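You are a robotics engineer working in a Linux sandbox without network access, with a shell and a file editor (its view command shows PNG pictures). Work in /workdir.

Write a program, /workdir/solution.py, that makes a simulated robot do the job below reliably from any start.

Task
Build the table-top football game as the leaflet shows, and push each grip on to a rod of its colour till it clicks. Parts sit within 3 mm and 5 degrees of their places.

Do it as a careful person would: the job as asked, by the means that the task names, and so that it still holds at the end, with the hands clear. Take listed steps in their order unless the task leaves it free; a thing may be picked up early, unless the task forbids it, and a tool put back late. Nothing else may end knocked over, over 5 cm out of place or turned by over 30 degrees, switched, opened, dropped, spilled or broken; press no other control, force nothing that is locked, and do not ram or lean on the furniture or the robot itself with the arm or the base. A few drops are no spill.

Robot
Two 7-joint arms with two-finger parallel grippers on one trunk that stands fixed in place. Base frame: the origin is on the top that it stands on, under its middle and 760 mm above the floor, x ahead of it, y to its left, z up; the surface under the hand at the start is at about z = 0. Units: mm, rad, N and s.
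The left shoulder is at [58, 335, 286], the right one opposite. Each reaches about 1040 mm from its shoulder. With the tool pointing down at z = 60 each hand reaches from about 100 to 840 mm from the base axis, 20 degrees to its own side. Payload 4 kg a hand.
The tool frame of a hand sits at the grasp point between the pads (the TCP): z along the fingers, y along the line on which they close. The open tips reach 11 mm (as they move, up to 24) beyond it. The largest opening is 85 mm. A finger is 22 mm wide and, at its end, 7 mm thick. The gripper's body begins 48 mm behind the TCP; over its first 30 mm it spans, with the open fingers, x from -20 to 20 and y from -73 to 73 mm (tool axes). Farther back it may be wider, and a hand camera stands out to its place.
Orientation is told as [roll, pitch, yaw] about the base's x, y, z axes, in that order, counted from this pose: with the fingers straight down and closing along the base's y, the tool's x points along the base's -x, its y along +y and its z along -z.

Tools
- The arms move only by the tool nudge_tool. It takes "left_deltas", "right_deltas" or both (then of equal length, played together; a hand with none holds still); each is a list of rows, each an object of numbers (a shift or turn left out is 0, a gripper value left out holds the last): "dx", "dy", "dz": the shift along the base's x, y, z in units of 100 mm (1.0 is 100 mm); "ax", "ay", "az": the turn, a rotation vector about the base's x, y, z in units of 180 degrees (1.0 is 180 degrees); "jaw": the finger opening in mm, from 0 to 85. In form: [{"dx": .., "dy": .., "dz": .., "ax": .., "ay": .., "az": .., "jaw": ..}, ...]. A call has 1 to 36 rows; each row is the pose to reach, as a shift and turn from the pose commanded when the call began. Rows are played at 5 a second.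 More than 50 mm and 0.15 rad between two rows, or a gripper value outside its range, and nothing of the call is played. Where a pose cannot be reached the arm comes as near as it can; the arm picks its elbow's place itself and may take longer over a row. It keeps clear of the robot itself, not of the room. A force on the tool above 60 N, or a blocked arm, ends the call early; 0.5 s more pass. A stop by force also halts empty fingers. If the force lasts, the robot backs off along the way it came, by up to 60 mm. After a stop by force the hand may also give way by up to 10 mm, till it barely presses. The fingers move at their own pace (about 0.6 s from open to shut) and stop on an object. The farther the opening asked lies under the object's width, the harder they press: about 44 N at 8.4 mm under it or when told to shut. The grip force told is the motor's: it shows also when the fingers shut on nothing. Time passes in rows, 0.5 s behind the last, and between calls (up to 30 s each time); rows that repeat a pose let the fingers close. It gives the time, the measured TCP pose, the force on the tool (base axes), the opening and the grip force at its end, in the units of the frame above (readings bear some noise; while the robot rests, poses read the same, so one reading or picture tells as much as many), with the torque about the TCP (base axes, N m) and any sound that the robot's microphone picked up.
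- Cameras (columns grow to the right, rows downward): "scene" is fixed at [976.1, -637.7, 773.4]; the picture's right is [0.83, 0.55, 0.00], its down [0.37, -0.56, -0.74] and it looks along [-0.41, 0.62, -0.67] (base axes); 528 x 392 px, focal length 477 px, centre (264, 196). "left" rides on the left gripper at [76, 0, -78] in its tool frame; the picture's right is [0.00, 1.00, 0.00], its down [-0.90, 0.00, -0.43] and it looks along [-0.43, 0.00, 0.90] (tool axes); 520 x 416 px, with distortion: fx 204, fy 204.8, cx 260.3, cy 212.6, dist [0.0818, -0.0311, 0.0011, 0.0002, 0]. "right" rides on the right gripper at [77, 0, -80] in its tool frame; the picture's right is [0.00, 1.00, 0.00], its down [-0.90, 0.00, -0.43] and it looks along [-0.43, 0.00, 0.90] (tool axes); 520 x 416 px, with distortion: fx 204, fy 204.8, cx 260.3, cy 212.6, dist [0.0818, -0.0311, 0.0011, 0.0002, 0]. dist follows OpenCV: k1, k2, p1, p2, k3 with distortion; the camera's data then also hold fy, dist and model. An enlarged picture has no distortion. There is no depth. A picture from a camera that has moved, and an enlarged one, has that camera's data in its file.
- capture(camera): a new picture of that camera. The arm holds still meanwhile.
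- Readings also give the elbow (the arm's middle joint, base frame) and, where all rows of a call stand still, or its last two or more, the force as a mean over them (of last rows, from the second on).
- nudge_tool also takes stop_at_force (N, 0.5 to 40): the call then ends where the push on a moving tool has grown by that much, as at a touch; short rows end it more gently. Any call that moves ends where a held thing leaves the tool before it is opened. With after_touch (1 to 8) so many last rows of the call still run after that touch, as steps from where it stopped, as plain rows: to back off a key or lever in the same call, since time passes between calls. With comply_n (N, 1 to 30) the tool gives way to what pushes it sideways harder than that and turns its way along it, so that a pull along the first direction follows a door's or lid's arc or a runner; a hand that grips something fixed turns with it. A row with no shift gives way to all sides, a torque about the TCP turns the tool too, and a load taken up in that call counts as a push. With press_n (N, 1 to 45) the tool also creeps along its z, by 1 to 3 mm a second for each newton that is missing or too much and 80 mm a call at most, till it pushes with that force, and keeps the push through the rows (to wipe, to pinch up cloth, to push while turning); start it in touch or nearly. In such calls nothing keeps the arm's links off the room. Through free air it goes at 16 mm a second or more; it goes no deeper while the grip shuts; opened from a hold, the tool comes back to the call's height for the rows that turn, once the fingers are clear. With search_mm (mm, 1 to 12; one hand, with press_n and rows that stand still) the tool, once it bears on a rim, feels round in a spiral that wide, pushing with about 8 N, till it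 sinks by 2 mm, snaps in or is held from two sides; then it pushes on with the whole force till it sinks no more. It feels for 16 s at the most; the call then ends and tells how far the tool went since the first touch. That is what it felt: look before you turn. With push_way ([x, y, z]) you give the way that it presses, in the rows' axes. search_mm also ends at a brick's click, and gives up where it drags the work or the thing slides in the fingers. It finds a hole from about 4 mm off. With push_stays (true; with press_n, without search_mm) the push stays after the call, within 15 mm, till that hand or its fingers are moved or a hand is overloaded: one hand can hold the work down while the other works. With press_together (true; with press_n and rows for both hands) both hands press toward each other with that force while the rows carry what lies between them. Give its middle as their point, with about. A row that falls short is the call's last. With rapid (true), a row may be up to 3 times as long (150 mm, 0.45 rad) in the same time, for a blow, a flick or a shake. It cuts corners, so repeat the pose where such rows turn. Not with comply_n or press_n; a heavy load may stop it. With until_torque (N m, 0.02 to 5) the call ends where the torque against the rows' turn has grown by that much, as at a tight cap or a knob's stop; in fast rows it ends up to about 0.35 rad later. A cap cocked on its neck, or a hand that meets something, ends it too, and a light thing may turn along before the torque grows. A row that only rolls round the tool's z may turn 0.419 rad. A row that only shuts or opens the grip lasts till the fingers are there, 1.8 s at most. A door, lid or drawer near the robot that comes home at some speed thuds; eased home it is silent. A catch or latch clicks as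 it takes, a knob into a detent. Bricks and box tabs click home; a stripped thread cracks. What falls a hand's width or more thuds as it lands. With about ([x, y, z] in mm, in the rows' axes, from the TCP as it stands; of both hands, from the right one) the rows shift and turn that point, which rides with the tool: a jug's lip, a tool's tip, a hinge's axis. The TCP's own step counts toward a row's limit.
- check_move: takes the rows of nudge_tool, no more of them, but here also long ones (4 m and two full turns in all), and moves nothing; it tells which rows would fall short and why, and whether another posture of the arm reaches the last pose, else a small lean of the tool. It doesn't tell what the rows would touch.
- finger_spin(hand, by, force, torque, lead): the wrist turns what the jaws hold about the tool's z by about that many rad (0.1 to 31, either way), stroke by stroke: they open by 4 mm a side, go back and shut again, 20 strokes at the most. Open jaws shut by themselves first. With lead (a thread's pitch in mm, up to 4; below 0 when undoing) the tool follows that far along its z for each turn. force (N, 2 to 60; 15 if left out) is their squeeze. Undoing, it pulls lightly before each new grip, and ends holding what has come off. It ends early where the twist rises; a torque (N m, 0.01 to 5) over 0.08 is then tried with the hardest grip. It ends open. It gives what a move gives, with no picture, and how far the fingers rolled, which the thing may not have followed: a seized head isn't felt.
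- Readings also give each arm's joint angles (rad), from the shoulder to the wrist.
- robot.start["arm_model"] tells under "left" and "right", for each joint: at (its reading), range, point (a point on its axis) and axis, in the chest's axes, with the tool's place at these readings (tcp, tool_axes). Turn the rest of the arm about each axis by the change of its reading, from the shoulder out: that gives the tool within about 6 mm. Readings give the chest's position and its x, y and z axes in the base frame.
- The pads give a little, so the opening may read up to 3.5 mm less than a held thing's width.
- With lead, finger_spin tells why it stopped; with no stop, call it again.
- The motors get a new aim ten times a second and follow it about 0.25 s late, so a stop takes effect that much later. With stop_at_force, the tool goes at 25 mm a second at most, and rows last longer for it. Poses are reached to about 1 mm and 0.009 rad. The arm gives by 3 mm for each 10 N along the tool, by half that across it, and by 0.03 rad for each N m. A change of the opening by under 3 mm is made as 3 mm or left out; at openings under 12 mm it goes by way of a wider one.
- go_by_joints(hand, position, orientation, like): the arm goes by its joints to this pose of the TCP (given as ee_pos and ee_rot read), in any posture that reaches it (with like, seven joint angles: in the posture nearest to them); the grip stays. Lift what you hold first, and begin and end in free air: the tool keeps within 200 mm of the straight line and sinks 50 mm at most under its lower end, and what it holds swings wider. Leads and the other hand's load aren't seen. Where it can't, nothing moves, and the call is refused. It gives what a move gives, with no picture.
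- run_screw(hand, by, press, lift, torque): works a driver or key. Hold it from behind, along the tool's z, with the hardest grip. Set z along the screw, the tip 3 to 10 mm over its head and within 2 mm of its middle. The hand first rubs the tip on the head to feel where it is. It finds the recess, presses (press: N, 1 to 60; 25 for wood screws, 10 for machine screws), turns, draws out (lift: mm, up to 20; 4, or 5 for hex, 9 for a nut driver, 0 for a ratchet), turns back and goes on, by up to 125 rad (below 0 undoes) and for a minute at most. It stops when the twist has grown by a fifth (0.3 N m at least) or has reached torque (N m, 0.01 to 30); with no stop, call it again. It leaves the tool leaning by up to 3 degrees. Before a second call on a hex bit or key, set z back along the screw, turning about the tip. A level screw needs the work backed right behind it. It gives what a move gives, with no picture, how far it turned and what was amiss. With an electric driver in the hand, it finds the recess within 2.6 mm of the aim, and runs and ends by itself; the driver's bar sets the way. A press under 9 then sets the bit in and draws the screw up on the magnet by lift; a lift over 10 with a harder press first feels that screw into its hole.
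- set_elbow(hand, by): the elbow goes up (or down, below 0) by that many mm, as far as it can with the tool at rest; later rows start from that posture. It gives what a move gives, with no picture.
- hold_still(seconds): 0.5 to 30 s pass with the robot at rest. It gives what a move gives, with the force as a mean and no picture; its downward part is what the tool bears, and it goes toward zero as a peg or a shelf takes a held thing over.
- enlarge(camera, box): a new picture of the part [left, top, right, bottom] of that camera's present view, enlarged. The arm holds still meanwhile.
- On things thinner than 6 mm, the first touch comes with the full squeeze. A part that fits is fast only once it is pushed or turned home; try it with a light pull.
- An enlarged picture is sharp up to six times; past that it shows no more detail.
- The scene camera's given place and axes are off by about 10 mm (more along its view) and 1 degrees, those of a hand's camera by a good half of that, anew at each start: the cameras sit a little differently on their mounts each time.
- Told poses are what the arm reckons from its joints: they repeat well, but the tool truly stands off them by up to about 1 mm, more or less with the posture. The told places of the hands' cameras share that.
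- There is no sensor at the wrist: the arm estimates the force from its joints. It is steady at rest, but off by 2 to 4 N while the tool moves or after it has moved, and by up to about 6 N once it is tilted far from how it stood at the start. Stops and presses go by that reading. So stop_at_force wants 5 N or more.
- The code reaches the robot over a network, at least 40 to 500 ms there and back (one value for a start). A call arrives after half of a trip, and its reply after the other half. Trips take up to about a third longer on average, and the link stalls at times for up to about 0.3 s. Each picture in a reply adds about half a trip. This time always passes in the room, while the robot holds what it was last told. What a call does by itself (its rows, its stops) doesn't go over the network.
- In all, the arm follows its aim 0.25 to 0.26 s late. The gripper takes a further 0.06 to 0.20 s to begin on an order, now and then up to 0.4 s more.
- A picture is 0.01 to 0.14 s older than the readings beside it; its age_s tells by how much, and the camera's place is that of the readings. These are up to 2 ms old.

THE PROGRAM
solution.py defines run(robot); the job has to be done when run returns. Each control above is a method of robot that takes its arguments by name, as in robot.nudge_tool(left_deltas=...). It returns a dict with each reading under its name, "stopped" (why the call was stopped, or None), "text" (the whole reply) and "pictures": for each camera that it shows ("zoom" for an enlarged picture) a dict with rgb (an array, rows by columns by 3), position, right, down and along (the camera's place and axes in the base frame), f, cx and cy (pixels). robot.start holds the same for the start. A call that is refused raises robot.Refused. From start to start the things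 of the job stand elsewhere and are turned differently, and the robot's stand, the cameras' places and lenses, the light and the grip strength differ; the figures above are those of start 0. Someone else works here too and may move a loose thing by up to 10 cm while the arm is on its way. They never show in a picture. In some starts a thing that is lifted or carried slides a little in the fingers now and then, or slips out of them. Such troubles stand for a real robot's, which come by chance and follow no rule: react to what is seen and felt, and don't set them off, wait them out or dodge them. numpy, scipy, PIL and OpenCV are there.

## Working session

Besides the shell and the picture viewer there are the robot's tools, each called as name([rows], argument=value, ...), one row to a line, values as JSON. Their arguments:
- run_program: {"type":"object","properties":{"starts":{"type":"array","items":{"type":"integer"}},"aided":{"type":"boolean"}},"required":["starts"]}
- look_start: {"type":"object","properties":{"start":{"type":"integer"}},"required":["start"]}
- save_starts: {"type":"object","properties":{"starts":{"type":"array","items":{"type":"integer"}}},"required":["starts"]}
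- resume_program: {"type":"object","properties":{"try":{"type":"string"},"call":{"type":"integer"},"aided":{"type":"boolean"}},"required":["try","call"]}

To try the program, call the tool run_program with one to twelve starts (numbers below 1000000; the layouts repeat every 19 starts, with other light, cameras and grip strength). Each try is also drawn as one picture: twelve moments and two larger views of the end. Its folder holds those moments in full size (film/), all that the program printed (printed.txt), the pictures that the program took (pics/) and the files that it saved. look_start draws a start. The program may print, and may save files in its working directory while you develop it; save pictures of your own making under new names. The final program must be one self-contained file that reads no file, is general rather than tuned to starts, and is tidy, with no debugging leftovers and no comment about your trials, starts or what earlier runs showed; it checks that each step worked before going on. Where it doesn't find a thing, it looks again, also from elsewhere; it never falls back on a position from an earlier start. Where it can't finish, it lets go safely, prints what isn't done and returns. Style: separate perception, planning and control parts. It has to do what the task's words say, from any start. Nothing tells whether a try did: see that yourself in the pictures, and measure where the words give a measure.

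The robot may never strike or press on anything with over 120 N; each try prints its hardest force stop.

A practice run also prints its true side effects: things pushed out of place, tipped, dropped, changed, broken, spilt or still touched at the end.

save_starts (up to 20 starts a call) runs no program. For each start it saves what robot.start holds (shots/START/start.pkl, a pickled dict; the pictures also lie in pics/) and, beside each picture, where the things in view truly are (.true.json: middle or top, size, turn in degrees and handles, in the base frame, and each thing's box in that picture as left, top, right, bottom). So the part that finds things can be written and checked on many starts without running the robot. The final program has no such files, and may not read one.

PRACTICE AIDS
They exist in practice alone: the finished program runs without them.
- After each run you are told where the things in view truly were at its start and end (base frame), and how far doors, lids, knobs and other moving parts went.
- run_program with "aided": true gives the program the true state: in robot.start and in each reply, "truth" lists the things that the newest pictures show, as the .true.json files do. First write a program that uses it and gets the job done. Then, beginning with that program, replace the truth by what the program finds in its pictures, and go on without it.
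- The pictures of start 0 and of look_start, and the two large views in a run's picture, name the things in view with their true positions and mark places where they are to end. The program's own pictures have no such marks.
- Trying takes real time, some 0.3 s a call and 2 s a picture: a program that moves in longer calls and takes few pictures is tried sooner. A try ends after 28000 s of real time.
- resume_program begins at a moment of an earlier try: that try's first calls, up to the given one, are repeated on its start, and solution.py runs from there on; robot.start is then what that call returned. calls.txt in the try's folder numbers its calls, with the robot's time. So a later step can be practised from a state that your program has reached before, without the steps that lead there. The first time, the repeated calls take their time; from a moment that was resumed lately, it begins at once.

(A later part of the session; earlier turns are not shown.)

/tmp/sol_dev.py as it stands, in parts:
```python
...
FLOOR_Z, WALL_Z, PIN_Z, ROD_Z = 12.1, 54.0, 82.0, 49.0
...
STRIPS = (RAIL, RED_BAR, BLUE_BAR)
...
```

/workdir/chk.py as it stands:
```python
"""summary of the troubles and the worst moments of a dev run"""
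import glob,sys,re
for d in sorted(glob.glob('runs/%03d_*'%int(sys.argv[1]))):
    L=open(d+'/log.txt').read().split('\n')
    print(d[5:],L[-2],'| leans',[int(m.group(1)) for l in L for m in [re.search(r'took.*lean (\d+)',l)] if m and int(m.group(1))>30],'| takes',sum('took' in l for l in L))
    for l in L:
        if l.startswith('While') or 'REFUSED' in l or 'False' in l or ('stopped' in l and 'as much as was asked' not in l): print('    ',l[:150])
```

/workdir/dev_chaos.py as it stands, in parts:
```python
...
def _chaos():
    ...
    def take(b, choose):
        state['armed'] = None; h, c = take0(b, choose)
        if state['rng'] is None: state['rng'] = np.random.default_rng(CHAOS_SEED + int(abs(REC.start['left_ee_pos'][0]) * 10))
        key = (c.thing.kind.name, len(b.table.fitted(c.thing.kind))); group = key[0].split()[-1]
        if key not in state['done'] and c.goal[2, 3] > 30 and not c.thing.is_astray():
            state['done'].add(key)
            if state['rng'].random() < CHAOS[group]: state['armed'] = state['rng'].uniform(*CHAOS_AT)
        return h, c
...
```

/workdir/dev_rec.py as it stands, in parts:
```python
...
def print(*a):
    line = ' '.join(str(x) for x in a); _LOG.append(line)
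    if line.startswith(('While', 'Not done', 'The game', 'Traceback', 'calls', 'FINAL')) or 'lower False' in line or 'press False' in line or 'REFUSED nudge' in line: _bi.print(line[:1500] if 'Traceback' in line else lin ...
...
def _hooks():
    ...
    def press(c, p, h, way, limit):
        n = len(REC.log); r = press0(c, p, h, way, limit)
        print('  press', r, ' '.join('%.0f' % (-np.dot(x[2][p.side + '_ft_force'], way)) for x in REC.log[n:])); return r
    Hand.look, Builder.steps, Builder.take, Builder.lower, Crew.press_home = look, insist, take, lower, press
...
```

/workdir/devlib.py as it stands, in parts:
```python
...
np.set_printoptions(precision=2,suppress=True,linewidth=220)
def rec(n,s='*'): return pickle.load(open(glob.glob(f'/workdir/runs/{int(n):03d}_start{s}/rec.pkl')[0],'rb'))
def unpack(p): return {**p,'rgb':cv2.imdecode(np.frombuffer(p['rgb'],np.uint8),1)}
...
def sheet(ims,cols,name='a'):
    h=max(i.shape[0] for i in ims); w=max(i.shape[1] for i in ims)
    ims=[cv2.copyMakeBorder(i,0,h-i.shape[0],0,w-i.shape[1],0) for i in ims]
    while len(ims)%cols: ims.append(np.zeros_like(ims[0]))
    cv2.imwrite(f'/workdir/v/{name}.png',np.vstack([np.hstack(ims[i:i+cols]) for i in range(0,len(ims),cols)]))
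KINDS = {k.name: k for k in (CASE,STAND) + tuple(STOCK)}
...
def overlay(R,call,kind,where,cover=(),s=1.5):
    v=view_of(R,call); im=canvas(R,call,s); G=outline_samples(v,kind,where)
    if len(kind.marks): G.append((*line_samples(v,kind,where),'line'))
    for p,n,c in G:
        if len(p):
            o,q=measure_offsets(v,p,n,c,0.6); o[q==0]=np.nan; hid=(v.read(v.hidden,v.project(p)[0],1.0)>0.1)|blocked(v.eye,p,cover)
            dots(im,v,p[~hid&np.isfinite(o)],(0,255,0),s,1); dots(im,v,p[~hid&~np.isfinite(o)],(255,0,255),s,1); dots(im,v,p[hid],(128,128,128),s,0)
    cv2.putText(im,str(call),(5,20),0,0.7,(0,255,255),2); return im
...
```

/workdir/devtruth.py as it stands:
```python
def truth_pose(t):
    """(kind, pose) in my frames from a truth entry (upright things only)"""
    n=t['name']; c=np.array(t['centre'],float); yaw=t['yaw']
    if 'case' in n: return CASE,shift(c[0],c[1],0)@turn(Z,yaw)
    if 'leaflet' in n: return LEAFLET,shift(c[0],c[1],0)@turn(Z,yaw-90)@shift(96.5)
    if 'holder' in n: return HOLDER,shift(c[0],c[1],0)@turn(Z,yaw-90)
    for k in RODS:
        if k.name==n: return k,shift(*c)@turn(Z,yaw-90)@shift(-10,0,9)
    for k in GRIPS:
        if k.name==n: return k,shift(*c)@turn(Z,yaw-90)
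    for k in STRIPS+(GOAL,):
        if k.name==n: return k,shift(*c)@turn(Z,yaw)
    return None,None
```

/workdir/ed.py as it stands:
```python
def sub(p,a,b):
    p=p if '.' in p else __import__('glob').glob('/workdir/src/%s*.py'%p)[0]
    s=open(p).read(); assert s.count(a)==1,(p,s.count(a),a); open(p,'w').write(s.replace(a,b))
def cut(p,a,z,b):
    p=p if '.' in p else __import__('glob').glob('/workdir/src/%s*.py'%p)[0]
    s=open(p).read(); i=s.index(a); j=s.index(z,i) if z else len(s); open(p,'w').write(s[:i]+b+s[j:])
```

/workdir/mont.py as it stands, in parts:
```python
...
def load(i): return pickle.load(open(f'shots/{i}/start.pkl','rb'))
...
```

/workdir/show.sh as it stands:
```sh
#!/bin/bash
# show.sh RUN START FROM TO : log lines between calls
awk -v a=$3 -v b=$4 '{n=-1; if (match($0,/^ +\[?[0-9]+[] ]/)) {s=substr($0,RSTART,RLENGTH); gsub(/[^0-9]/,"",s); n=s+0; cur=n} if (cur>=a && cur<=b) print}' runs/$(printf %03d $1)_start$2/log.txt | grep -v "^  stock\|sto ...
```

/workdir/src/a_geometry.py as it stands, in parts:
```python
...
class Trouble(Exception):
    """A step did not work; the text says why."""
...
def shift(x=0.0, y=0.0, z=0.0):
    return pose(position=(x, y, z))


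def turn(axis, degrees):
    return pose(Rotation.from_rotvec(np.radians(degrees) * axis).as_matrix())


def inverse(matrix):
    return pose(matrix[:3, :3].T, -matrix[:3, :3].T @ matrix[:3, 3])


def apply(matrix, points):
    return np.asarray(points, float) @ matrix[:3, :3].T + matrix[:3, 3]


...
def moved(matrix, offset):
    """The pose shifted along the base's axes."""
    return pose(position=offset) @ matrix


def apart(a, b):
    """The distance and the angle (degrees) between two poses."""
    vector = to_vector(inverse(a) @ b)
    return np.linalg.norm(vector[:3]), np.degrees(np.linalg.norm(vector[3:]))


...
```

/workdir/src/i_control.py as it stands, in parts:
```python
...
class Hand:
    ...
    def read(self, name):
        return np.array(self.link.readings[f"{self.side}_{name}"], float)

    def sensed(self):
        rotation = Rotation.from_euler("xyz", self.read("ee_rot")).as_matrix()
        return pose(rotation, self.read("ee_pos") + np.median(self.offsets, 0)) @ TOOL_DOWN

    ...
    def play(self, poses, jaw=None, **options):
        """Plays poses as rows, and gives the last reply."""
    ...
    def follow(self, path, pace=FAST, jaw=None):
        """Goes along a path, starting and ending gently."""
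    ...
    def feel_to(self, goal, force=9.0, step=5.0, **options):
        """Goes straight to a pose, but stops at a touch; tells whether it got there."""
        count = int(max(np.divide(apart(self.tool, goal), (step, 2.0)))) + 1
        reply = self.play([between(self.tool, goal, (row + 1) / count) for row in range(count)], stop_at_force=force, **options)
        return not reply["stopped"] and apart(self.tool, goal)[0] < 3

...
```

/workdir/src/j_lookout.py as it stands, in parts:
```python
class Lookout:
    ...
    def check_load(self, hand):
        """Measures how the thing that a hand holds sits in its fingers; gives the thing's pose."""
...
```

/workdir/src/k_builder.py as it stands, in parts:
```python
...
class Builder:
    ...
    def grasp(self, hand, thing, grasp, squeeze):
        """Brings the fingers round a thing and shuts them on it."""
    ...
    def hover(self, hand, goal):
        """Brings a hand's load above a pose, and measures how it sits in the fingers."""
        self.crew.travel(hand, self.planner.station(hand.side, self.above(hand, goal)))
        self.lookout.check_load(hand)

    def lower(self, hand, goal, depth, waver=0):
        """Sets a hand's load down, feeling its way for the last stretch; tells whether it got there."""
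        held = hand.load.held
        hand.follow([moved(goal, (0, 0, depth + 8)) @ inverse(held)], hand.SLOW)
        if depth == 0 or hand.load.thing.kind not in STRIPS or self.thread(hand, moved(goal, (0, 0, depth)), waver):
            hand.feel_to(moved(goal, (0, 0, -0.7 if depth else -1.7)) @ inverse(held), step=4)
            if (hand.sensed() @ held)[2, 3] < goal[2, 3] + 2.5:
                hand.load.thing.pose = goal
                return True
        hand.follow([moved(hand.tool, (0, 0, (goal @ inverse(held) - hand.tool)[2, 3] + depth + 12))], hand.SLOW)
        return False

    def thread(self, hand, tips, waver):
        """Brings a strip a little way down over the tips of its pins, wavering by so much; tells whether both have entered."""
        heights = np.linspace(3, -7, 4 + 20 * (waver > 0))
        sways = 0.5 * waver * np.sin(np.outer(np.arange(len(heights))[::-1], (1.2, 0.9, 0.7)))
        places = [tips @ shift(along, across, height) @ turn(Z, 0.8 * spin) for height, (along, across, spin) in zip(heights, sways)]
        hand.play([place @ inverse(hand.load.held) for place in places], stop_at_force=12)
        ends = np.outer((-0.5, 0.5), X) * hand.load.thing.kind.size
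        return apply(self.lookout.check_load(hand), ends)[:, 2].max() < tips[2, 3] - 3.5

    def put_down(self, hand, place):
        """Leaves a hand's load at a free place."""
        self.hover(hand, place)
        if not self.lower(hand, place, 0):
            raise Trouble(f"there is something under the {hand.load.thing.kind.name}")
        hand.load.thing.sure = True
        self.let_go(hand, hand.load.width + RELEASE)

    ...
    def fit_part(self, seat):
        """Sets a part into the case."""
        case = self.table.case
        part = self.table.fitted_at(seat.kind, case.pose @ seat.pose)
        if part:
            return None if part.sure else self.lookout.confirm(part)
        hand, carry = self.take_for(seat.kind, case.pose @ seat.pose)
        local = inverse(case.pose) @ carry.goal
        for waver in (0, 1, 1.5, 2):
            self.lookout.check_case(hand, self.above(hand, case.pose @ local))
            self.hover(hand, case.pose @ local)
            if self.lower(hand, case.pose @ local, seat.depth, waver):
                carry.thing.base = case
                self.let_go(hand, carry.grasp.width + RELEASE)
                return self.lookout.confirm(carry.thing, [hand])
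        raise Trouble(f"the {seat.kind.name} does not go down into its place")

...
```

```bash
cd /workdir; export OMP_NUM_THREADS=1; python3 - <<'E'
from devlib import *
R=rec(35,79); last=None
for k,(n,kw,r) in enumerate(R['log'],1):
    if isinstance(r,str): continue
    c=[(t['centre'],{a:b for a,b in t.items() if 'turn' in a}) for t in r.get('truth',[]) if t['name'].endswith('case')]
    if c and (last is None or np.abs(np.subtract(c[0][0],last)).max()>1.5): print(k,n,r['stopped'],c,r.get('right_ee_pos'),r.get('left_ee_pos')); last=c[0][0]
E
grep -v "best_from\|^  stock\|check_rod" runs/035_start79/log.txt | sed 's/  */ /g' | cut -c1-190 | sed -n '30,95p'
```

```text
1 nudge_tool None [([475.0, -25.0, 41.0], {})] [472.8, -268.1, 369.7] [443.9, 118.8, 329.1]
208 nudge_tool None [([476.0, -21.0, 57.0], {})] [555.7, 36.3, 122.8] [218.2, 766.8, 379.8]
209 nudge_tool stopped in row 6 (right hand): the held thing left the tool; the commanded pose is now the measured one [([498.0, -74.0, 42.0], {})] [595.7, -44.1, 216.5] [218.2, 766.8, 379.8]
== fitting the blue attack rod call 145 t 396
 took right cost 0.1 lean 0 open +14 width 11.9 to [475. -55. 49.]
 152 check_case case s0.98 v0.62 d[ 0.1 0.1 -0.3 -0. -0. -0. ] err(0.4 -0.0 -0.2|0.0)
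 153 check_load blue attack rod s0.83 v0.58 d[-0.3 0.1 -0.1 -0.1 0. -0.1] err(-0.0 -0.6 -0.0|0.3)
 lower True [-0.01 -0.14 -0.32] [2.5 0.3 2.9]
== fitting the blue defence rod call 160 t 427
 took right cost 0.4 lean 0 open +14 width 11.9 to [475. 66. 49.]
 167 check_case case s0.98 v0.80 d[-0.2 -0.2 0.4 -0. -0. 0. ] err(0.2 -0.2 0.2|0.0)
 169 check_load blue defence rod s0.78 v0.60 d[ 0.2 -0.1 -0.3 0.1 -0.3 -0.2] err(-0.4 -0.4 -0.2|0.3)
 lower True [-0.12 0.16 -0.2 ] [ 0.6 -0.3 3.1]
== checking the rods call 176 t 459
 178 check_case case s0.98 v0.70 d[ 0.1 0.2 0. -0. 0. -0. ] err(0.3 0.0 0.3|0.0)
== fitting the side rail call 186 t 464
 took right cost 0.2 lean 0 open +14 width 16.0 to [555. -24. 60.]
 193 check_case case s0.98 v0.71 d[ 0.5 0.2 -0.5 -0. 0.1 0. ] err(0.8 0.2 -0.3|0.0)
 195 check_load side rail s0.72 v0.46 d[-0.2 -0.1 -0.2 -0. 0. -0.2] err(1.6 0.4 -0.1|-0.1)
 198 check_load side rail s0.84 v0.45 d[-0.2 -0.3 -0. 0. -0.8 -0.2] err(1.0 0.7 -1.0|0.3 tilt 2)
 lower False [-0.09 0.19 40.54] [-0.1 -1.1 -0.3]
 201 check_case case s0.98 v0.72 d[-0. 0.1 0.1 0. 0. 0. ] err(0.8 0.3 -0.2|0.0)
 203 check_load side rail s0.76 v0.46 d[-0.3 -0.4 -1.5 0. -0.5 -0.3] err(0.9 0.3 -2.9|-0.1 tilt 1)
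 206 check_load side rail s0.80 v0.45 d[-0.1 -0.3 0. 0. -0.6 -0.3] err(0.7 0.5 -2.2|0.2 tilt 1)
 [207 nudge_tool] stopped in row 6 (right hand): the force on the tool changed by as much as was asked; the commanded pose now lies on the row's line, as far along as the tool got | stopped 
 lower False [ 0.25 0.87 40.85] [-0.6 -2.1 -6.2]
 [209 nudge_tool] stopped in row 6 (right hand): the held thing left the tool; the commanded pose is now the measured one | heard: thud / stopped in row 6 (right hand): the held thing left t
While fitting the side rail: the right hand did not get to [594. -44. 216.]: stopped in row 6 (right hand): the held thing left the tool; the commanded pose is now the measured one.
 219 refind_case case s0.99 v0.88 d[-0.8 -0.6 0.5 -0. 0.3 0.1] err(-0.1 0.5 0.5|0.1)
 261 spots side rail [array([ 633., -126., 47.]), array([561., 322., 14.])]
 [277] stray side rail views 6 s0.82 at [ 639. -124. 50.] up [0.11 0.06 0.99] true [(640.0, -124.0, 51.0, 7)] 7s
 277 spots red grip [array([626., -51., 14.]), array([ 645., -239., 12.])]
 [293] stray red grip views 6 s0.69 at [625. -49. 8.] up [0. 0.46 0.89] true [(626.0, -49.0, 8.0, 90)] 2s
 [308] stray red grip views 6 s0.72 at [ 645. -239. 8.] up [ 0.02 -0.05 1. ] true [(645.0, -239.0, 8.0, 90)] 2s
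== gathering fallen parts call 308 t 789
 took left cost 1.9 lean 14 open +14 width 16.0 to [350. 300. 6.]
 319 check_load side rail s0.64 v0.51 d[ 5.9 -0.1 -1.2 -0. 1.9 0.1] err(3.8 -0.2 -2.4|0.5 tilt 1)
 lower True [-0.23 -0.01 -1.39] [ 0.7 -0.5 1.4]
== making room round the case call 324 t 845
 took left cost 1.0 lean 0 open +6 width 15.6 to [350. 25. 8.]
 336 check_load blue grip s0.80 v0.41 d[ 0.1 0.1 -0.2 -0. 0.5 -0.1] err(0.3 0.1 -0.0|0.2)
 lower True [-0.04 0.18 -0.47] [-2.4 -0.3 4.8]
== checking the rods call 341 t 917
 348 check_case case s0.97 v0.78 d[ 0.5 0.3 0. -0. 0. -0. ] err(0.4 0.8 0.5|0.1)
== fitting the side rail call 356 t 936
 took left cost 0.2 lean 0 open +14 width 16.0 to [ 569. -109. 61.]
 367 check_case case s0.96 v0.53 d[-0.1 -0.6 0.4 -0.2 0.1 0. ] err(0.4 0.2 0.9|0.1)
 369 check_load side rail s0.65 v0.55 d[-0.1 0. -3.1 0. -0.5 -0.2] err(-0.2 -0.2 -3.3|-0.1)
 372 check_load side rail s0.75 v0.55 d[-0.1 0.1 0.1 0. -0.2 -0. ] err(-0.6 -0.1 -3.8|0.4 tilt 1)
 lower True [-0.13 0.15 -0.39] [ 1.3 -0.3 0.5]
 377 sits side rail s0.78 v0.87 d[-0.1 -0.4 -0.2 -0. -0. 0.1] err(-0.7 0.3 0.1|0.2)
== fitting the side rail call 377 t 992
 took left cost 0.4 lean 0 open +14 width 16.0 to [427. -37. 61.]
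 385 check_case case s0.98 v0.70 d[-0. -0.7 0.1 0.2 -0. -0.1] err(0.4 -0.5 1.0|0.1)
 387 check_load side rail s0.64 v0.53 d[-2.7 0. 0.2 0. 0.4 -0.2] err(0.1 0.3 1.2|0.2)
 390 check_load side rail s0.72 v0.52 d[-2.8 -0.1 0.6 0. 1. -0.1] err(0.5 -0.3 -1.0|0.4 tilt 2)
 lower False [ 0.35 -0.2 40.66] [ 0.6 -0.8 0. ]
 393 check_case case s0.98 v0.71 d[-0.1 0.2 -0.1 0.1 0. -0. ] err(0.2 -0.3 1.0|0.0)
 395 check_load side rail s0.64 v0.52 d[-2.8 -0.2 1.7 0. 1.7 -0.1] err(0.4 -0.3 0.1|0.4 tilt 1)
 398 check_load side rail s0.71 v0.51 d[ 0.1 0.2 0.3 0. 0.3 -0.2] err(0.3 -0.2 0.5|0.1)
 lower True [-0.19 0.06 -0.18] [0.6 0.5 2.7]
 403 sits side rail s0.72 v0.86 d[-0. -0.1 -0.1 -0. -0. 0. ] err(0.6 0.0 0.9|0.1)
== fitting the blue end bar call 403 t 1053
 took left cost 0.1 lean 0 open +14 width 16.0 to [563. 54. 72.]
 410 check_case case s0.98 v0.76 d[-0.5 0.6 -0.3 -0.2 -0.1 0.1] err(-0.2 0.4 0.7|0.1)
 412 check_load blue end bar s0.94 v0.84 d[-0.3 -0.1 -0.2 -0. -0.2 -0.2] err(0.2 -0.6 -0.5|0.1 tilt 1)
 415 check_load blue end bar s0.95 v0.84 d[-0.4 -0.1 -0.3 -0. -0. -0.2] err(0.8 0.1 0.1|0.1 tilt 1)
 lower True [ 0.4 -0.49 -0.15] [0.4 1. 1.7]
 420 sits blue end bar s0.92 v0.83 d[ 0.4 -0.7 -0.3 0. -0. 0. ] err(0.7 0.3 -0.1|0.1)
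```

View /workdir/runs/035_start79/film.png

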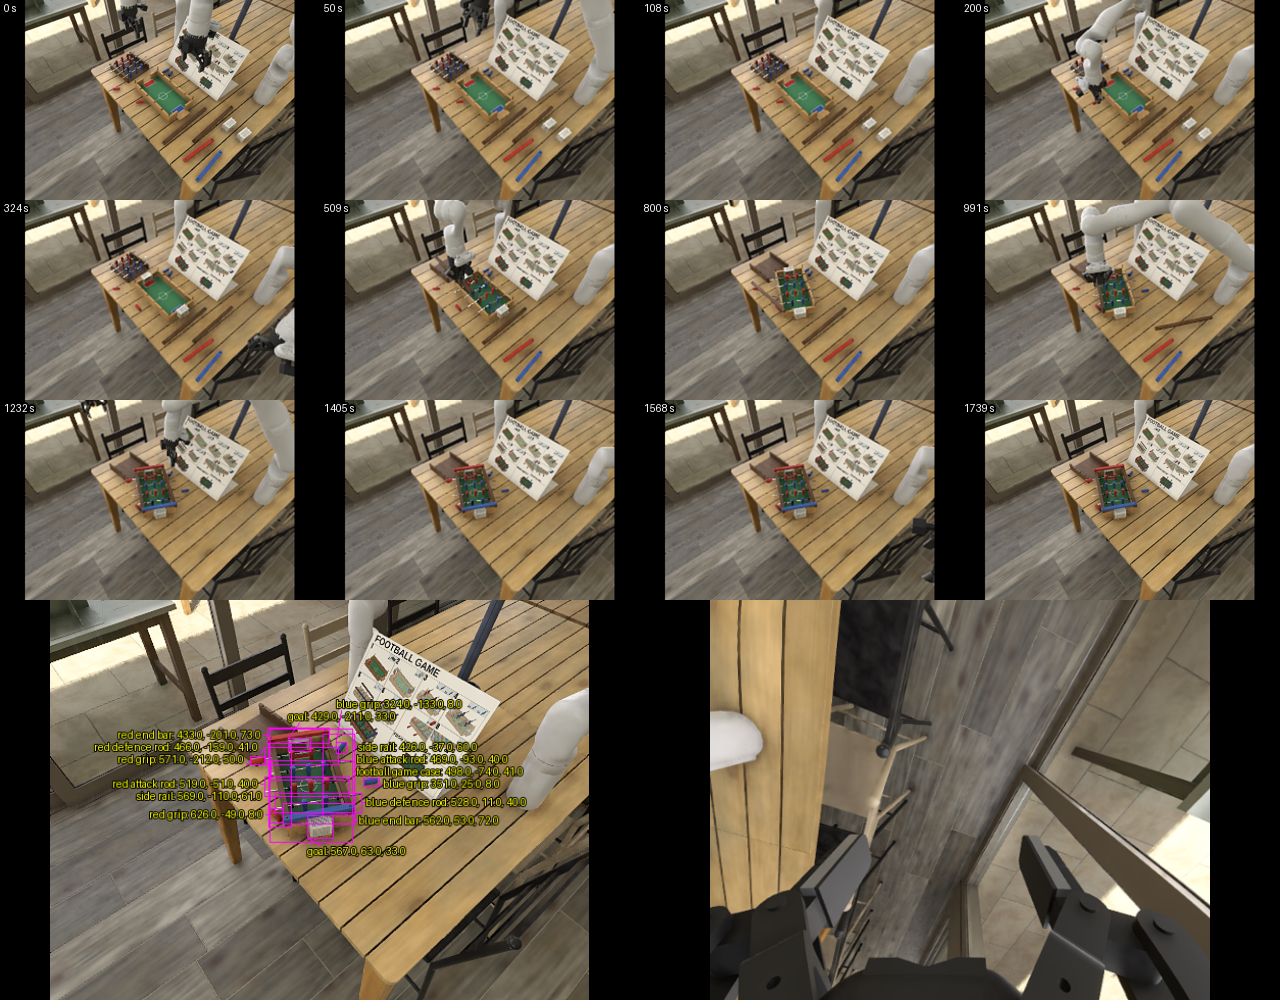

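```bash
cd /workdir; export OMP_NUM_THREADS=1; cat > t_thread.py <<'E'
from devlib import *
import re,os
for d in sorted(sum((glob.glob('runs/%03d_*'%int(a)) for a in sys.argv[1:]),[])):
    R=pickle.load(open(d+'/rec.pkl','rb')); F=R['fits']; L=open(d+'/log.txt').read().split('\n'); res={}
    for i,l in enumerate(L):
        if l.startswith('  lower'):
            j=max(j for j in range(i) if 'check_load' in L[j]); res[int(L[j].split()[0])]=l.split()[1]
    for i,f in enumerate(F):
        if f['who']=='check_load' and KINDS[f['kind']] in STRIPS and i>1 and F[i-1]['who']=='check_load' and F[i-2]['who']=='check_case':
            k=KINDS[f['kind']]; case=F[i-2]['pose']; tip=PIN_Z+6+case[2,3]; ends=np.outer((-0.5,0.5),X)*k.size
            g=apply(inverse(f['pose']),f['pads'][:3,3])[0]; e=apply(f['pose'],ends)[:,2]-tip; e=e if g<0 else e[::-1]
            T=[t for t in R['log'][f['call']-1][2]['truth'] if t['name']==k.name]; t=min(T,key=lambda t:np.linalg.norm(t['centre']-f['pose'][:3,3]))
            r=R['log'][f['call']-2][2]; s=R['meta'][f['call']]['side']
            bad=res.get(f['call'])!='True' or e.max()>-5 or np.ptp(e)>3 or abs(e.mean()-(t['centre'][2]-88))>2
            if bad: print(d[5:].replace('start',''),f['call'],k.name[:4],'grasp %3.0f near %5.1f far %5.1f'%(abs(g),*e),'true mid %.0f tilt %d'%(t['centre'][2]-88,t['tilt']),res.get(f['call']),'stop' if r['stopped'] else '', 'fz',r[s+'_ft_force'][2],'tq',np.linalg.norm(r[s+'_torque']).round(2), 's%.2f'%f['support'])
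            else: print('.',end='')
E
python3 t_thread.py 34 35; ./show.sh 35 88 300 345 | grep -v best_from
```

```text
........034_89 342 side grasp  60 near  -9.0 far  -9.6 true mid -6 tilt 0 True  fz 1.2 tq 0.19 s0.82
....034_90 237 side grasp  60 near  -5.8 far  -4.2 true mid -5 tilt 0 True  fz -1.5 tq 0.15 s0.74
.034_90 274 red  grasp  35 near  -4.7 far  -2.8 true mid -4 tilt 0 False  fz -1.9 tq 0.18 s0.85
.034_91 223 side grasp  60 near  -8.3 far  -4.9 true mid -7 tilt 0 True  fz 1.3 tq 0.19 s0.74
034_91 288 blue grasp   2 near  -9.3 far  -9.8 true mid -6 tilt 0 True  fz 1.9 tq 0.31 s0.88
.035_102 202 side grasp  56 near  -7.0 far  -7.9 true mid -5 tilt 1 True  fz 1.4 tq 0.16 s0.74
..035_102 256 red  grasp   3 near  -6.5 far  -6.8 true mid -2 tilt 0 True  fz 0.4 tq 0.22 s0.84
....035_108 233 side grasp  60 near  -9.4 far  -8.7 true mid -6 tilt 0 True  fz -0.9 tq 0.18 s0.81
....035_77 220 side grasp  61 near  -4.0 far  -9.1 true mid -3 tilt 1 True  fz 1.1 tq 0.48 s0.74
..035_78 310 side grasp  62 near  -9.5 far -10.0 true mid -7 tilt 0 True  fz -0.2 tq 0.3 s0.78
...035_79 198 side grasp  60 near  -9.4 far  -2.0 true mid -5 tilt 2 False  fz 2.3 tq 0.28 s0.84
035_79 206 side grasp  60 near  -6.0 far  -4.0 true mid -3 tilt 1 False  fz 2.1 tq 0.06 s0.80
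035_79 372 side grasp  60 near  -6.5 far  -6.9 true mid -2 tilt 1 True  fz 0.0 tq 0.06 s0.75
035_79 390 side grasp  63 near  -8.8 far  -3.2 true mid -4 tilt 2 False  fz 2.2 tq 0.21 s0.72
035_79 398 side grasp  63 near  -8.0 far  -4.9 true mid -6 tilt 0 True  fz 1.3 tq 0.2 s0.71
..035_88 194 side grasp  60 near  -8.3 far  -4.8 true mid -7 tilt 0 True  fz -0.3 tq 0.33 s0.75
..035_88 279 red  grasp  56 near  -1.9 far  -1.7 true mid 0 tilt 0 False stop fz -0.1 tq 0.23 s0.93
035_88 287 red  grasp  56 near  -1.5 far  -0.8 true mid 0 tilt 0 False stop fz 0.8 tq 0.36 s0.94
035_88 295 red  grasp  56 near  -2.2 far  -2.1 true mid 0 tilt 0 False stop fz 1.9 tq 0.26 s0.91
.035_99 215 side grasp  60 near  -6.3 far -10.9 true mid -12 tilt 3 True  fz 0.3 tq 0.3 s0.70
..035_99 301 red  grasp   0 near  -7.0 far  -7.9 true mid -5 tilt 0 True  fz -0.7 tq 0.32 s0.87
 310 refind_case case s0.98 v0.78 d[ 0.5 1.1 0.2 -0. 0.1 -0.1] err(-0.4 -2.5 0.2|-0.1)
== fitting the red end bar call 350 t 790
```

```bash
cd /workdir; export OMP_NUM_THREADS=1; ./show.sh 35 88 262 300 | cut -c1-120; ./show.sh 35 88 350 375 | cut -c1-120; python3 - <<'E'
from devlib import *
R=rec(35,88); ims=[]
for f in R['fits']:
    if f['call'] in (267,268,269,270,271,272,273,274,275,276,279) and f['who'] in('best_from','check_load'):
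        if not ims or f['call']!=last: ims.append(overlay(R,f['call'],KINDS[f['kind']],f['pose'],s=1.1))
        last=f['call']
sheet(ims[:3],3)
E
```

```text
 266 check_case case s0.98 v0.78 d[-0.1 -0.2 -0.6 0.1 0.1 0. ] err(-0.5 -2.6 -0.8|-0.0)
 268 fit_in_fingers red end bar s0.24 v0.54 d[-1.9 -0.7 2.2 -0.1 -0.5 0.3] err(-148.3 -1.2 2.5|0.2)
 268 fit_in_fingers red end bar s0.18 v0.65 d[ 0.9 -0.2 -1. -0.2 -0.1 0. ] err(-137.4 -0.9 -0.7|-0.0)
 268 fit_in_fingers red end bar s0.23 v0.67 d[ 0.4 -0.5 0.1 0. -0.1 0.4] err(-130.0 -1.1 0.4|0.3)
 268 fit_in_fingers red end bar s0.22 v0.70 d[-0.7 -0.4 1.1 0. -0.3 0.5] err(-123.1 -1.0 1.5|0.5)
 268 fit_in_fingers red end bar s0.15 v0.71 d[-1.4 1. 1.9 -0.1 0.1 -0.5] err(-115.8 0.4 2.3|-0.6)
 268 fit_in_fingers red end bar s0.21 v0.85 d[-0.2 -0.2 -0.5 0.1 -0.3 0.4] err(-106.6 -0.8 -0.1|0.3)
 268 fit_in_fingers red end bar s0.20 v0.86 d[ 1.1 -0.3 0.3 -0.1 0.8 0.3] err(-97.3 -0.9 0.7|0.3)
 268 fit_in_fingers red end bar s0.20 v0.85 d[ 1.3 -0.1 0.9 -0.1 1.8 0.4] err(-89.1 -0.7 1.4|0.3)
 268 fit_in_fingers red end bar s0.13 v0.73 d[ 2.6 0. -1.9 0. 0.5 0.4] err(-79.8 -0.6 -1.4|0.3)
 268 fit_in_fingers red end bar s0.17 v0.72 d[-1.1 0.4 3.2 0.1 2.6 0. ] err(-75.5 -0.2 3.7|-0.0)
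 268 fit_in_fingers red end bar s0.13 v0.62 d[-0.1 0.2 -1. 0. 0.2 0.3] err(-66.4 -0.5 -0.5|0.2)
 268 fit_in_fingers red end bar s0.17 v0.47 d[-0.1 0.2 -1.1 0. 0.2 0.3] err(-58.4 -0.4 -0.5|0.2)
 268 fit_in_fingers red end bar s0.17 v0.44 d[-0.1 0.3 -1.1 0. 0.2 0.3] err(-50.4 -0.4 -0.5|0.2)
 268 fit_in_fingers red end bar s0.19 v0.40 d[-0.1 0.3 -1.1 0. 0.2 0.3] err(-42.4 -0.4 -0.6|0.2)
 268 fit_in_fingers red end bar s0.20 v0.36 d[-0.1 0.3 -1.2 0. 0.2 0.3] err(-34.4 -0.4 -0.6|0.2)
 268 fit_in_fingers red end bar s0.20 v0.31 d[-0. 0.4 -1.2 0. 0.2 0.3] err(-26.4 -0.3 -0.6|0.2)
 268 fit_in_fingers red end bar s0.23 v0.27 d[-0.1 0.4 -1.3 0. 0.2 0.3] err(-18.4 -0.3 -0.6|0.2)
 268 fit_in_fingers red end bar s0.33 v0.21 d[ 0.4 0.5 -1.6 0. -0.2 0.4] err(-9.9 -0.3 -1.0|0.3)
 268 fit_in_fingers red end bar s0.90 v0.15 d[ 1.4 0.6 -2.7 0. -0.3 0.5] err(-1.0 -0.2 -2.0|0.5)
 268 fit_in_fingers red end bar s0.71 v0.05 d[-0.7 0.5 -0.4 -0.1 0. 0.6] err(5.0 -0.2 0.3|0.6)
 268 fit_in_fingers red end bar s0.55 v0.03 d[-2.1 1.3 3.7 -0. -0.7 1.1] err(11.5 0.6 4.4|1.0)
 268 check_load red end bar s0.90 v0.15 d[88.5 0.6 -2.7 0. -0.3 0.5] err(-1.0 -0.2 -2.0|0.5)
 [270 nudge_tool] stopped in row 4 (right hand): the force on the tool changed by as much as was asked; the commanded po
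 271 check_load red end bar s0.94 v0.19 d[-0.1 -0. -0.2 -0. 0. 0. ] err(-0.9 0.2 -2.2|-0.0)
 lower False [ 0.27 0.15 27.99] [-2.2 0.4 -0.4]
 274 check_case case s0.98 v0.79 d[-0.2 0.1 0.1 -0. -0. 0. ] err(-0.7 -2.5 -0.7|-0.0)
 276 check_load red end bar s0.91 v0.20 d[-0.1 -0.1 -0.4 0. 0.2 -0.1] err(-0.9 0.1 -2.9|-0.2)
 [278 nudge_tool] stopped in row 24 (right hand): the force on the tool changed by as much as was asked; the commanded p
 279 check_load red end bar s0.93 v0.21 d[-0.6 -0.5 -0.8 -0. 0.5 -0.5] err(-1.0 -0.2 -2.5|-0.0)
 lower False [ 0.18 0.73 28.2 ] [-1.6 2.3 -1.9]
 282 check_case case s0.98 v0.78 d[ 0. -0.1 -0.2 0. 0. 0. ] err(-0.6 -2.6 -0.9|-0.0)
 284 check_load red end bar s0.93 v0.21 d[-0.3 -0.5 -0.5 0. 0.4 -0.5] err(-0.9 0.1 -2.6|-0.0)
 [286 nudge_tool] stopped in row 22 (right hand): the force on the tool changed by as much as was asked; the commanded p
 287 check_load red end bar s0.94 v0.21 d[-0.4 -0.7 -0.3 -0. 0.3 -0.7] err(-0.8 0.5 -2.0|-0.0)
 lower False [ 0.79 0.41 28.05] [-3.2 1.2 -2.2]
 290 check_case case s0.98 v0.71 d[ 0. -0.1 0.2 -0. -0. -0. ] err(-0.6 -2.7 -0.7|-0.0)
 292 check_load red end bar s0.92 v0.29 d[-1.2 -0.5 -5. 0. 4.8 -0.6] err(-1.3 -0.7 -2.5|0.3 tilt 4)
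 [294 nudge_tool] stopped in row 24 (right hand): the force on the tool changed by as much as was asked; the commanded p
 295 check_load red end bar s0.91 v0.29 d[-0.2 -0.3 -0. 0. 0.1 -0.4] err(-1.3 -0.7 -2.8|0.3)
 lower False [-0.04 0.66 27.49] [ 0.1 2.4 -2.3]
While fitting the red end bar: the red end bar does not go down into its place.
 298 check_load red end bar s0.96 v0.29 d[-0. -0.2 -0.1 -0. 0.2 -0.3] err(-1.2 0.5 -3.0|0.1)
 lower True [-0.49 -0.12 -1.53] [-0.4 0.9 0. ]
 356 best_from red end bar s0.88 v1.00 d[ 0.5 -1.3 -0.3 0. -0. -0. ] err(0.8 -0.8 -0.4|0.1)
 356 best_from red end bar s0.88 v1.00 d[ 0.5 -1.3 -0.3 0. -0. -0. ] err(0.8 -0.8 -0.3|0.1)
 took right cost 0.2 lean 0 open +14 width 16.0 to [ 395. -421. 72.]
 361 check_case case s0.98 v0.73 d[ 0.4 0.8 -0.4 -0.1 0.1 -0. ] err(-0.1 -1.7 -0.2|-0.1)
 363 check_load red end bar s0.90 v0.85 d[ 0.7 0.1 -2.7 -0. -0.2 -0.1] err(1.2 -0.6 -0.4|0.2)
 366 check_load red end bar s0.85 v0.85 d[ 0.8 0.1 -2.8 -0. -0.1 -0.1] err(1.1 0.0 -1.0|0.1)
 lower True [ 0.3 -0.05 -0.33] [-0.4 0.4 -0.4]
 371 sits red end bar s0.74 v0.82 d[-0.3 0.2 -0.5 -0. -0. 0.2] err(1.0 -1.0 -0.3|0.1)
== pushing a grip on to the red defence rod call 371 t 835
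 373 best_from red grip s0.64 v1.00 d[ 2.7 -0.2 -0.1 -0. 0. 4.3] err(-0.3 -0.9 -0.2|179.7)
 373 best_from red grip s0.65 v1.00 d[ 1.5 -0.3 -0.1 -0. 0. 4.4] err(0.9 -0.9 -0.1|179.7)
 373 best_from red grip s0.89 v1.00 d[-0.3 0.3 -0.2 0. -0. 4.2] err(2.1 -0.9 -0.3|-0.4)
 373 best_from red grip s0.90 v1.00 d[-0.3 0.3 -0.2 0. -0. 4.2] err(2.1 -0.9 -0.3|-0.4)
```

View /workdir/v/a.png

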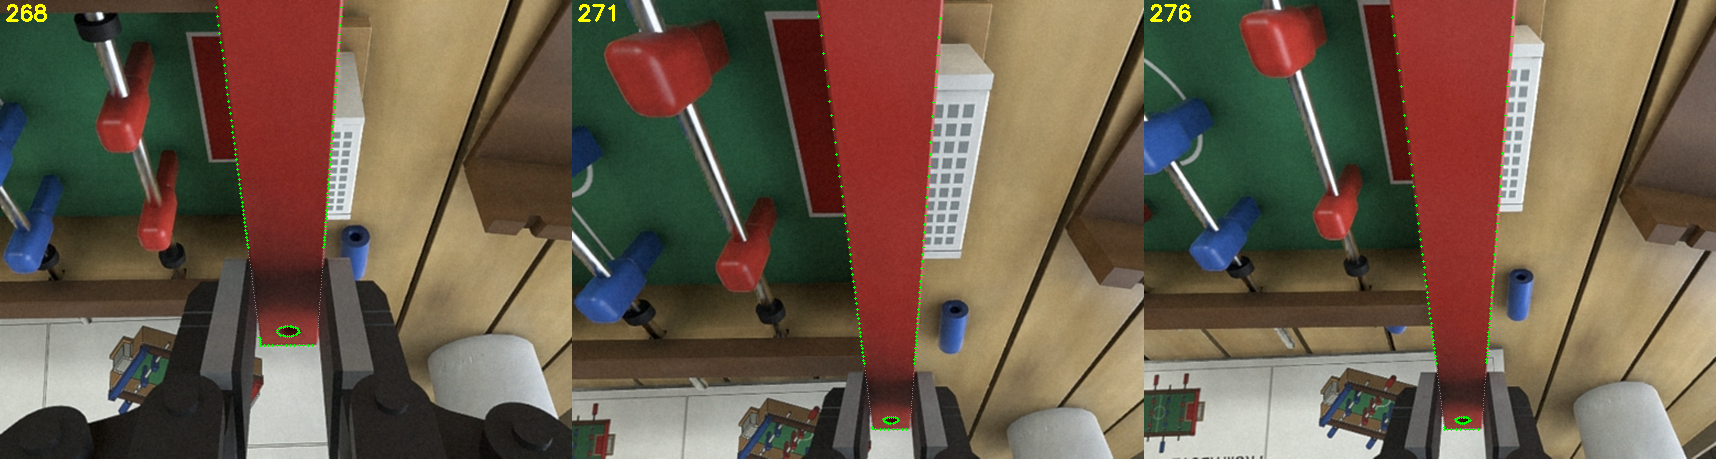

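```bash
cd /workdir; export OMP_NUM_THREADS=1; python3 - <<'E'
from ed import *
cut('k_builder','    def lower(','    def put_down','''    def lower(self, hand, goal, depth, waver=0):
        """Sets a hand's load down, feeling its way for the last stretch; tells whether it got there."""
        held, on_pins = hand.load.held, depth > 0 and hand.load.thing.kind in STRIPS
        hand.follow([moved(goal, (0, 0, depth + 8)) @ inverse(held)], hand.SLOW)
        if not on_pins or self.thread(hand, moved(goal, (0, 0, depth)), waver):
            hand.feel_to(moved(goal, (0, 0, -0.7 if depth else -1.7)) @ inverse(held), step=4)
            if (hand.sensed() @ held)[2, 3] < goal[2, 3] + 2.5:
                hand.load.thing.pose = goal
                return True
        if on_pins:  # a strip that has tipped would wedge on its pin and lift the case, so it is levelled as it rises
            self.lookout.check_load(hand)
            hand.follow([moved(goal, (0, 0, depth + 2)) @ inverse(hand.load.held)], (4, 1))
        hand.follow([moved(hand.tool, (0, 0, (goal @ inverse(hand.load.held) - hand.tool)[2, 3] + depth + 12))], hand.SLOW)
        return False

    def thread(self, hand, tips, waver):
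        """Brings a strip down over the tips of its pins in two stages, wavering by so much; tells whether both have entered."""
        held, ends = hand.load.held, np.outer((-0.5, 0.5), X) * hand.load.thing.kind.size
        heights = np.linspace(3, -7, 4 + 20 * (waver > 0))
        sways = 0.5 * waver * np.sin(np.outer(np.arange(len(heights))[::-1], (1.2, 0.9, 0.7)))
        entering = [shift(along, across, height) @ turn(Z, 0.8 * spin) for height, (along, across, spin) in zip(heights, sways)]
        for places, least in ((entering, 3.0), ([shift(z=-10), shift(z=-13)], 7.0)):
            hand.play([tips @ place @ inverse(held) for place in places], stop_at_force=12)
            if apply(self.lookout.check_load(hand), ends)[:, 2].max() > tips[2, 3] - least:
                return False
        return True

''')
sub('k_builder','''            self.hover(hand, case.pose @ local)
            if self.lower''','''            self.hover(hand, case.pose @ local)
            if apart(hand.load.held, inverse(carry.grasp.tool))[0] > 25:
                raise Trouble(f"the {seat.kind.name} is held in the wrong place")
            if self.lower''')
E
python3 chk.py 35 | cut -c1-170 | grep -v "lower False\|nudge_tool\|no hand can"; ./show.sh 35 107 100 130 | grep -v best_from | cut -c1-150 | head; grep -B4 "lower False" runs/035_start{107,102}/log.txt -h | sed 's/  */ /g' | cut -c1-150
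```

```text
035_start102 calls 478 cpu 121 | leans [] | takes 16
035_start107 calls 690 cpu 207 | leans [31, 35] | takes 19
     While fitting the goal: the right hand did not get to [ 614. -201.  111.]: stopped in row 5 (right hand): the held thing left the tool; the commanded 
     While fitting the blue end bar: the right hand did not get to [651.  -2.  71.]: stopped in row 6 (right hand): the held thing left the tool; the comma
035_start108 calls 484 cpu 139 | leans [] | takes 17
035_start77 calls 462 cpu 117 | leans [] | takes 15
035_start78 calls 634 cpu 174 | leans [] | takes 16
     While fitting the side rail: the left hand did not get to [613. 239.  71.]: stopped in row 6 (left hand): the held thing left the tool; the commanded 
     While fitting the side rail: the fingers did not get hold of the side rail.
     While fitting the side rail: the left hand did not get to [446.  84. 173.]: stopped in row 4 (left hand): the held thing left the tool; the commanded 
035_start79 calls 636 cpu 407 | leans [] | takes 15
     While fitting the side rail: the right hand did not get to [594. -44. 216.]: stopped in row 6 (right hand): the held thing left the tool; the commande
035_start88 calls 554 cpu 128 | leans [35] | takes 17
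     While fitting the red end bar: the red end bar does not go down into its place.
035_start99 calls 542 cpu 145 | leans [35, 35, 35] | takes 20
 101 check_case case s0.97 v0.36 d[ 0.1 -0.3 -0.3 -0. 0. -0. ] err(-1.4 -1.5 -0.1|-0.0)
 [102 nudge_tool] stopped in row 5 (right hand): the held thing left the tool; the commanded pose is now the measured one | heard: thud / stopped in r
While fitting the goal: the right hand did not get to [ 614. -201. 111.]: stopped in row 5 (right hand): the held thing left the tool; the commanded p
 104 check_load goal s0.00 v0.42 d[0. 0. 0. 0. 0. 0.] err(129.6 381.7 51.2|49.7)
 106 check_load goal s0.22 v0.57 d[ 9.5 -0.1 -4.9 -0.1 0.5 0.1] err(10.3 398.6 47.0|60.0)
 108 check_load goal s0.02 v0.57 d[ 0.5 0. -0.2 -0. 0. -0.1] err(-195.7 466.9 51.1|60.0)
 110 check_load goal s0.10 v0.53 d[ 0.1 0.4 2.6 -0.9 3.1 -1.6] err(73.0 331.3 53.9|58.5)
 [111 nudge_tool] stopped in row 18 (right hand): the force on the tool changed by as much as was asked; the commanded pose now lies on the row's line
 121 refind_case case s0.87 v0.92 d[ 0.5 0.2 -0.3 -0. 0.1 -0. ] err(-1.6 -1.5 -0.3|-0.0)
 took right cost 0.4 lean 0 open +14 width 11.9 to [ 517. -299. 49.]
 239 check_case case s0.98 v0.67 d[ 0. -0.2 0.3 -0.1 0.1 -0. ] err(-1.2 -1.9 0.3|-0.0)
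 240 check_load red attack rod s0.74 v0.68 d[ 0.1 0. -0.6 -0.1 0.5 -0. ] err(1.7 -0.7 -0.7|-0.0)
 [242 nudge_tool] stopped in row 5 (right hand): the force on the tool changed by as much as was asked; the commanded pose now lies on the row's line,
 lower False [-0.12 0.05 19.48] [ 0. -0.5 -2.9]
--
 took left cost 0.1 lean 0 open +14 width 55.1 to [622. 179. 33.]
 94 check_case case s0.98 v0.75 d[-0.7 -2.4 -0.5 -0. 0.1 -0. ] err(0.2 0.1 0.2|0.1)
 96 check_load goal s0.44 v0.76 d[-4. -0.7 0.2 0.3 -0.4 0. ] err(-4.6 0.3 -0.0|-0.1)
 [98 nudge_tool] stopped in row 6 (left hand): the force on the tool changed by as much as was asked; the commanded pose now lies on the row's line, a
 lower False [-0.15 -0. 54.6 ] [ 0. 0.9 -1.8]
```

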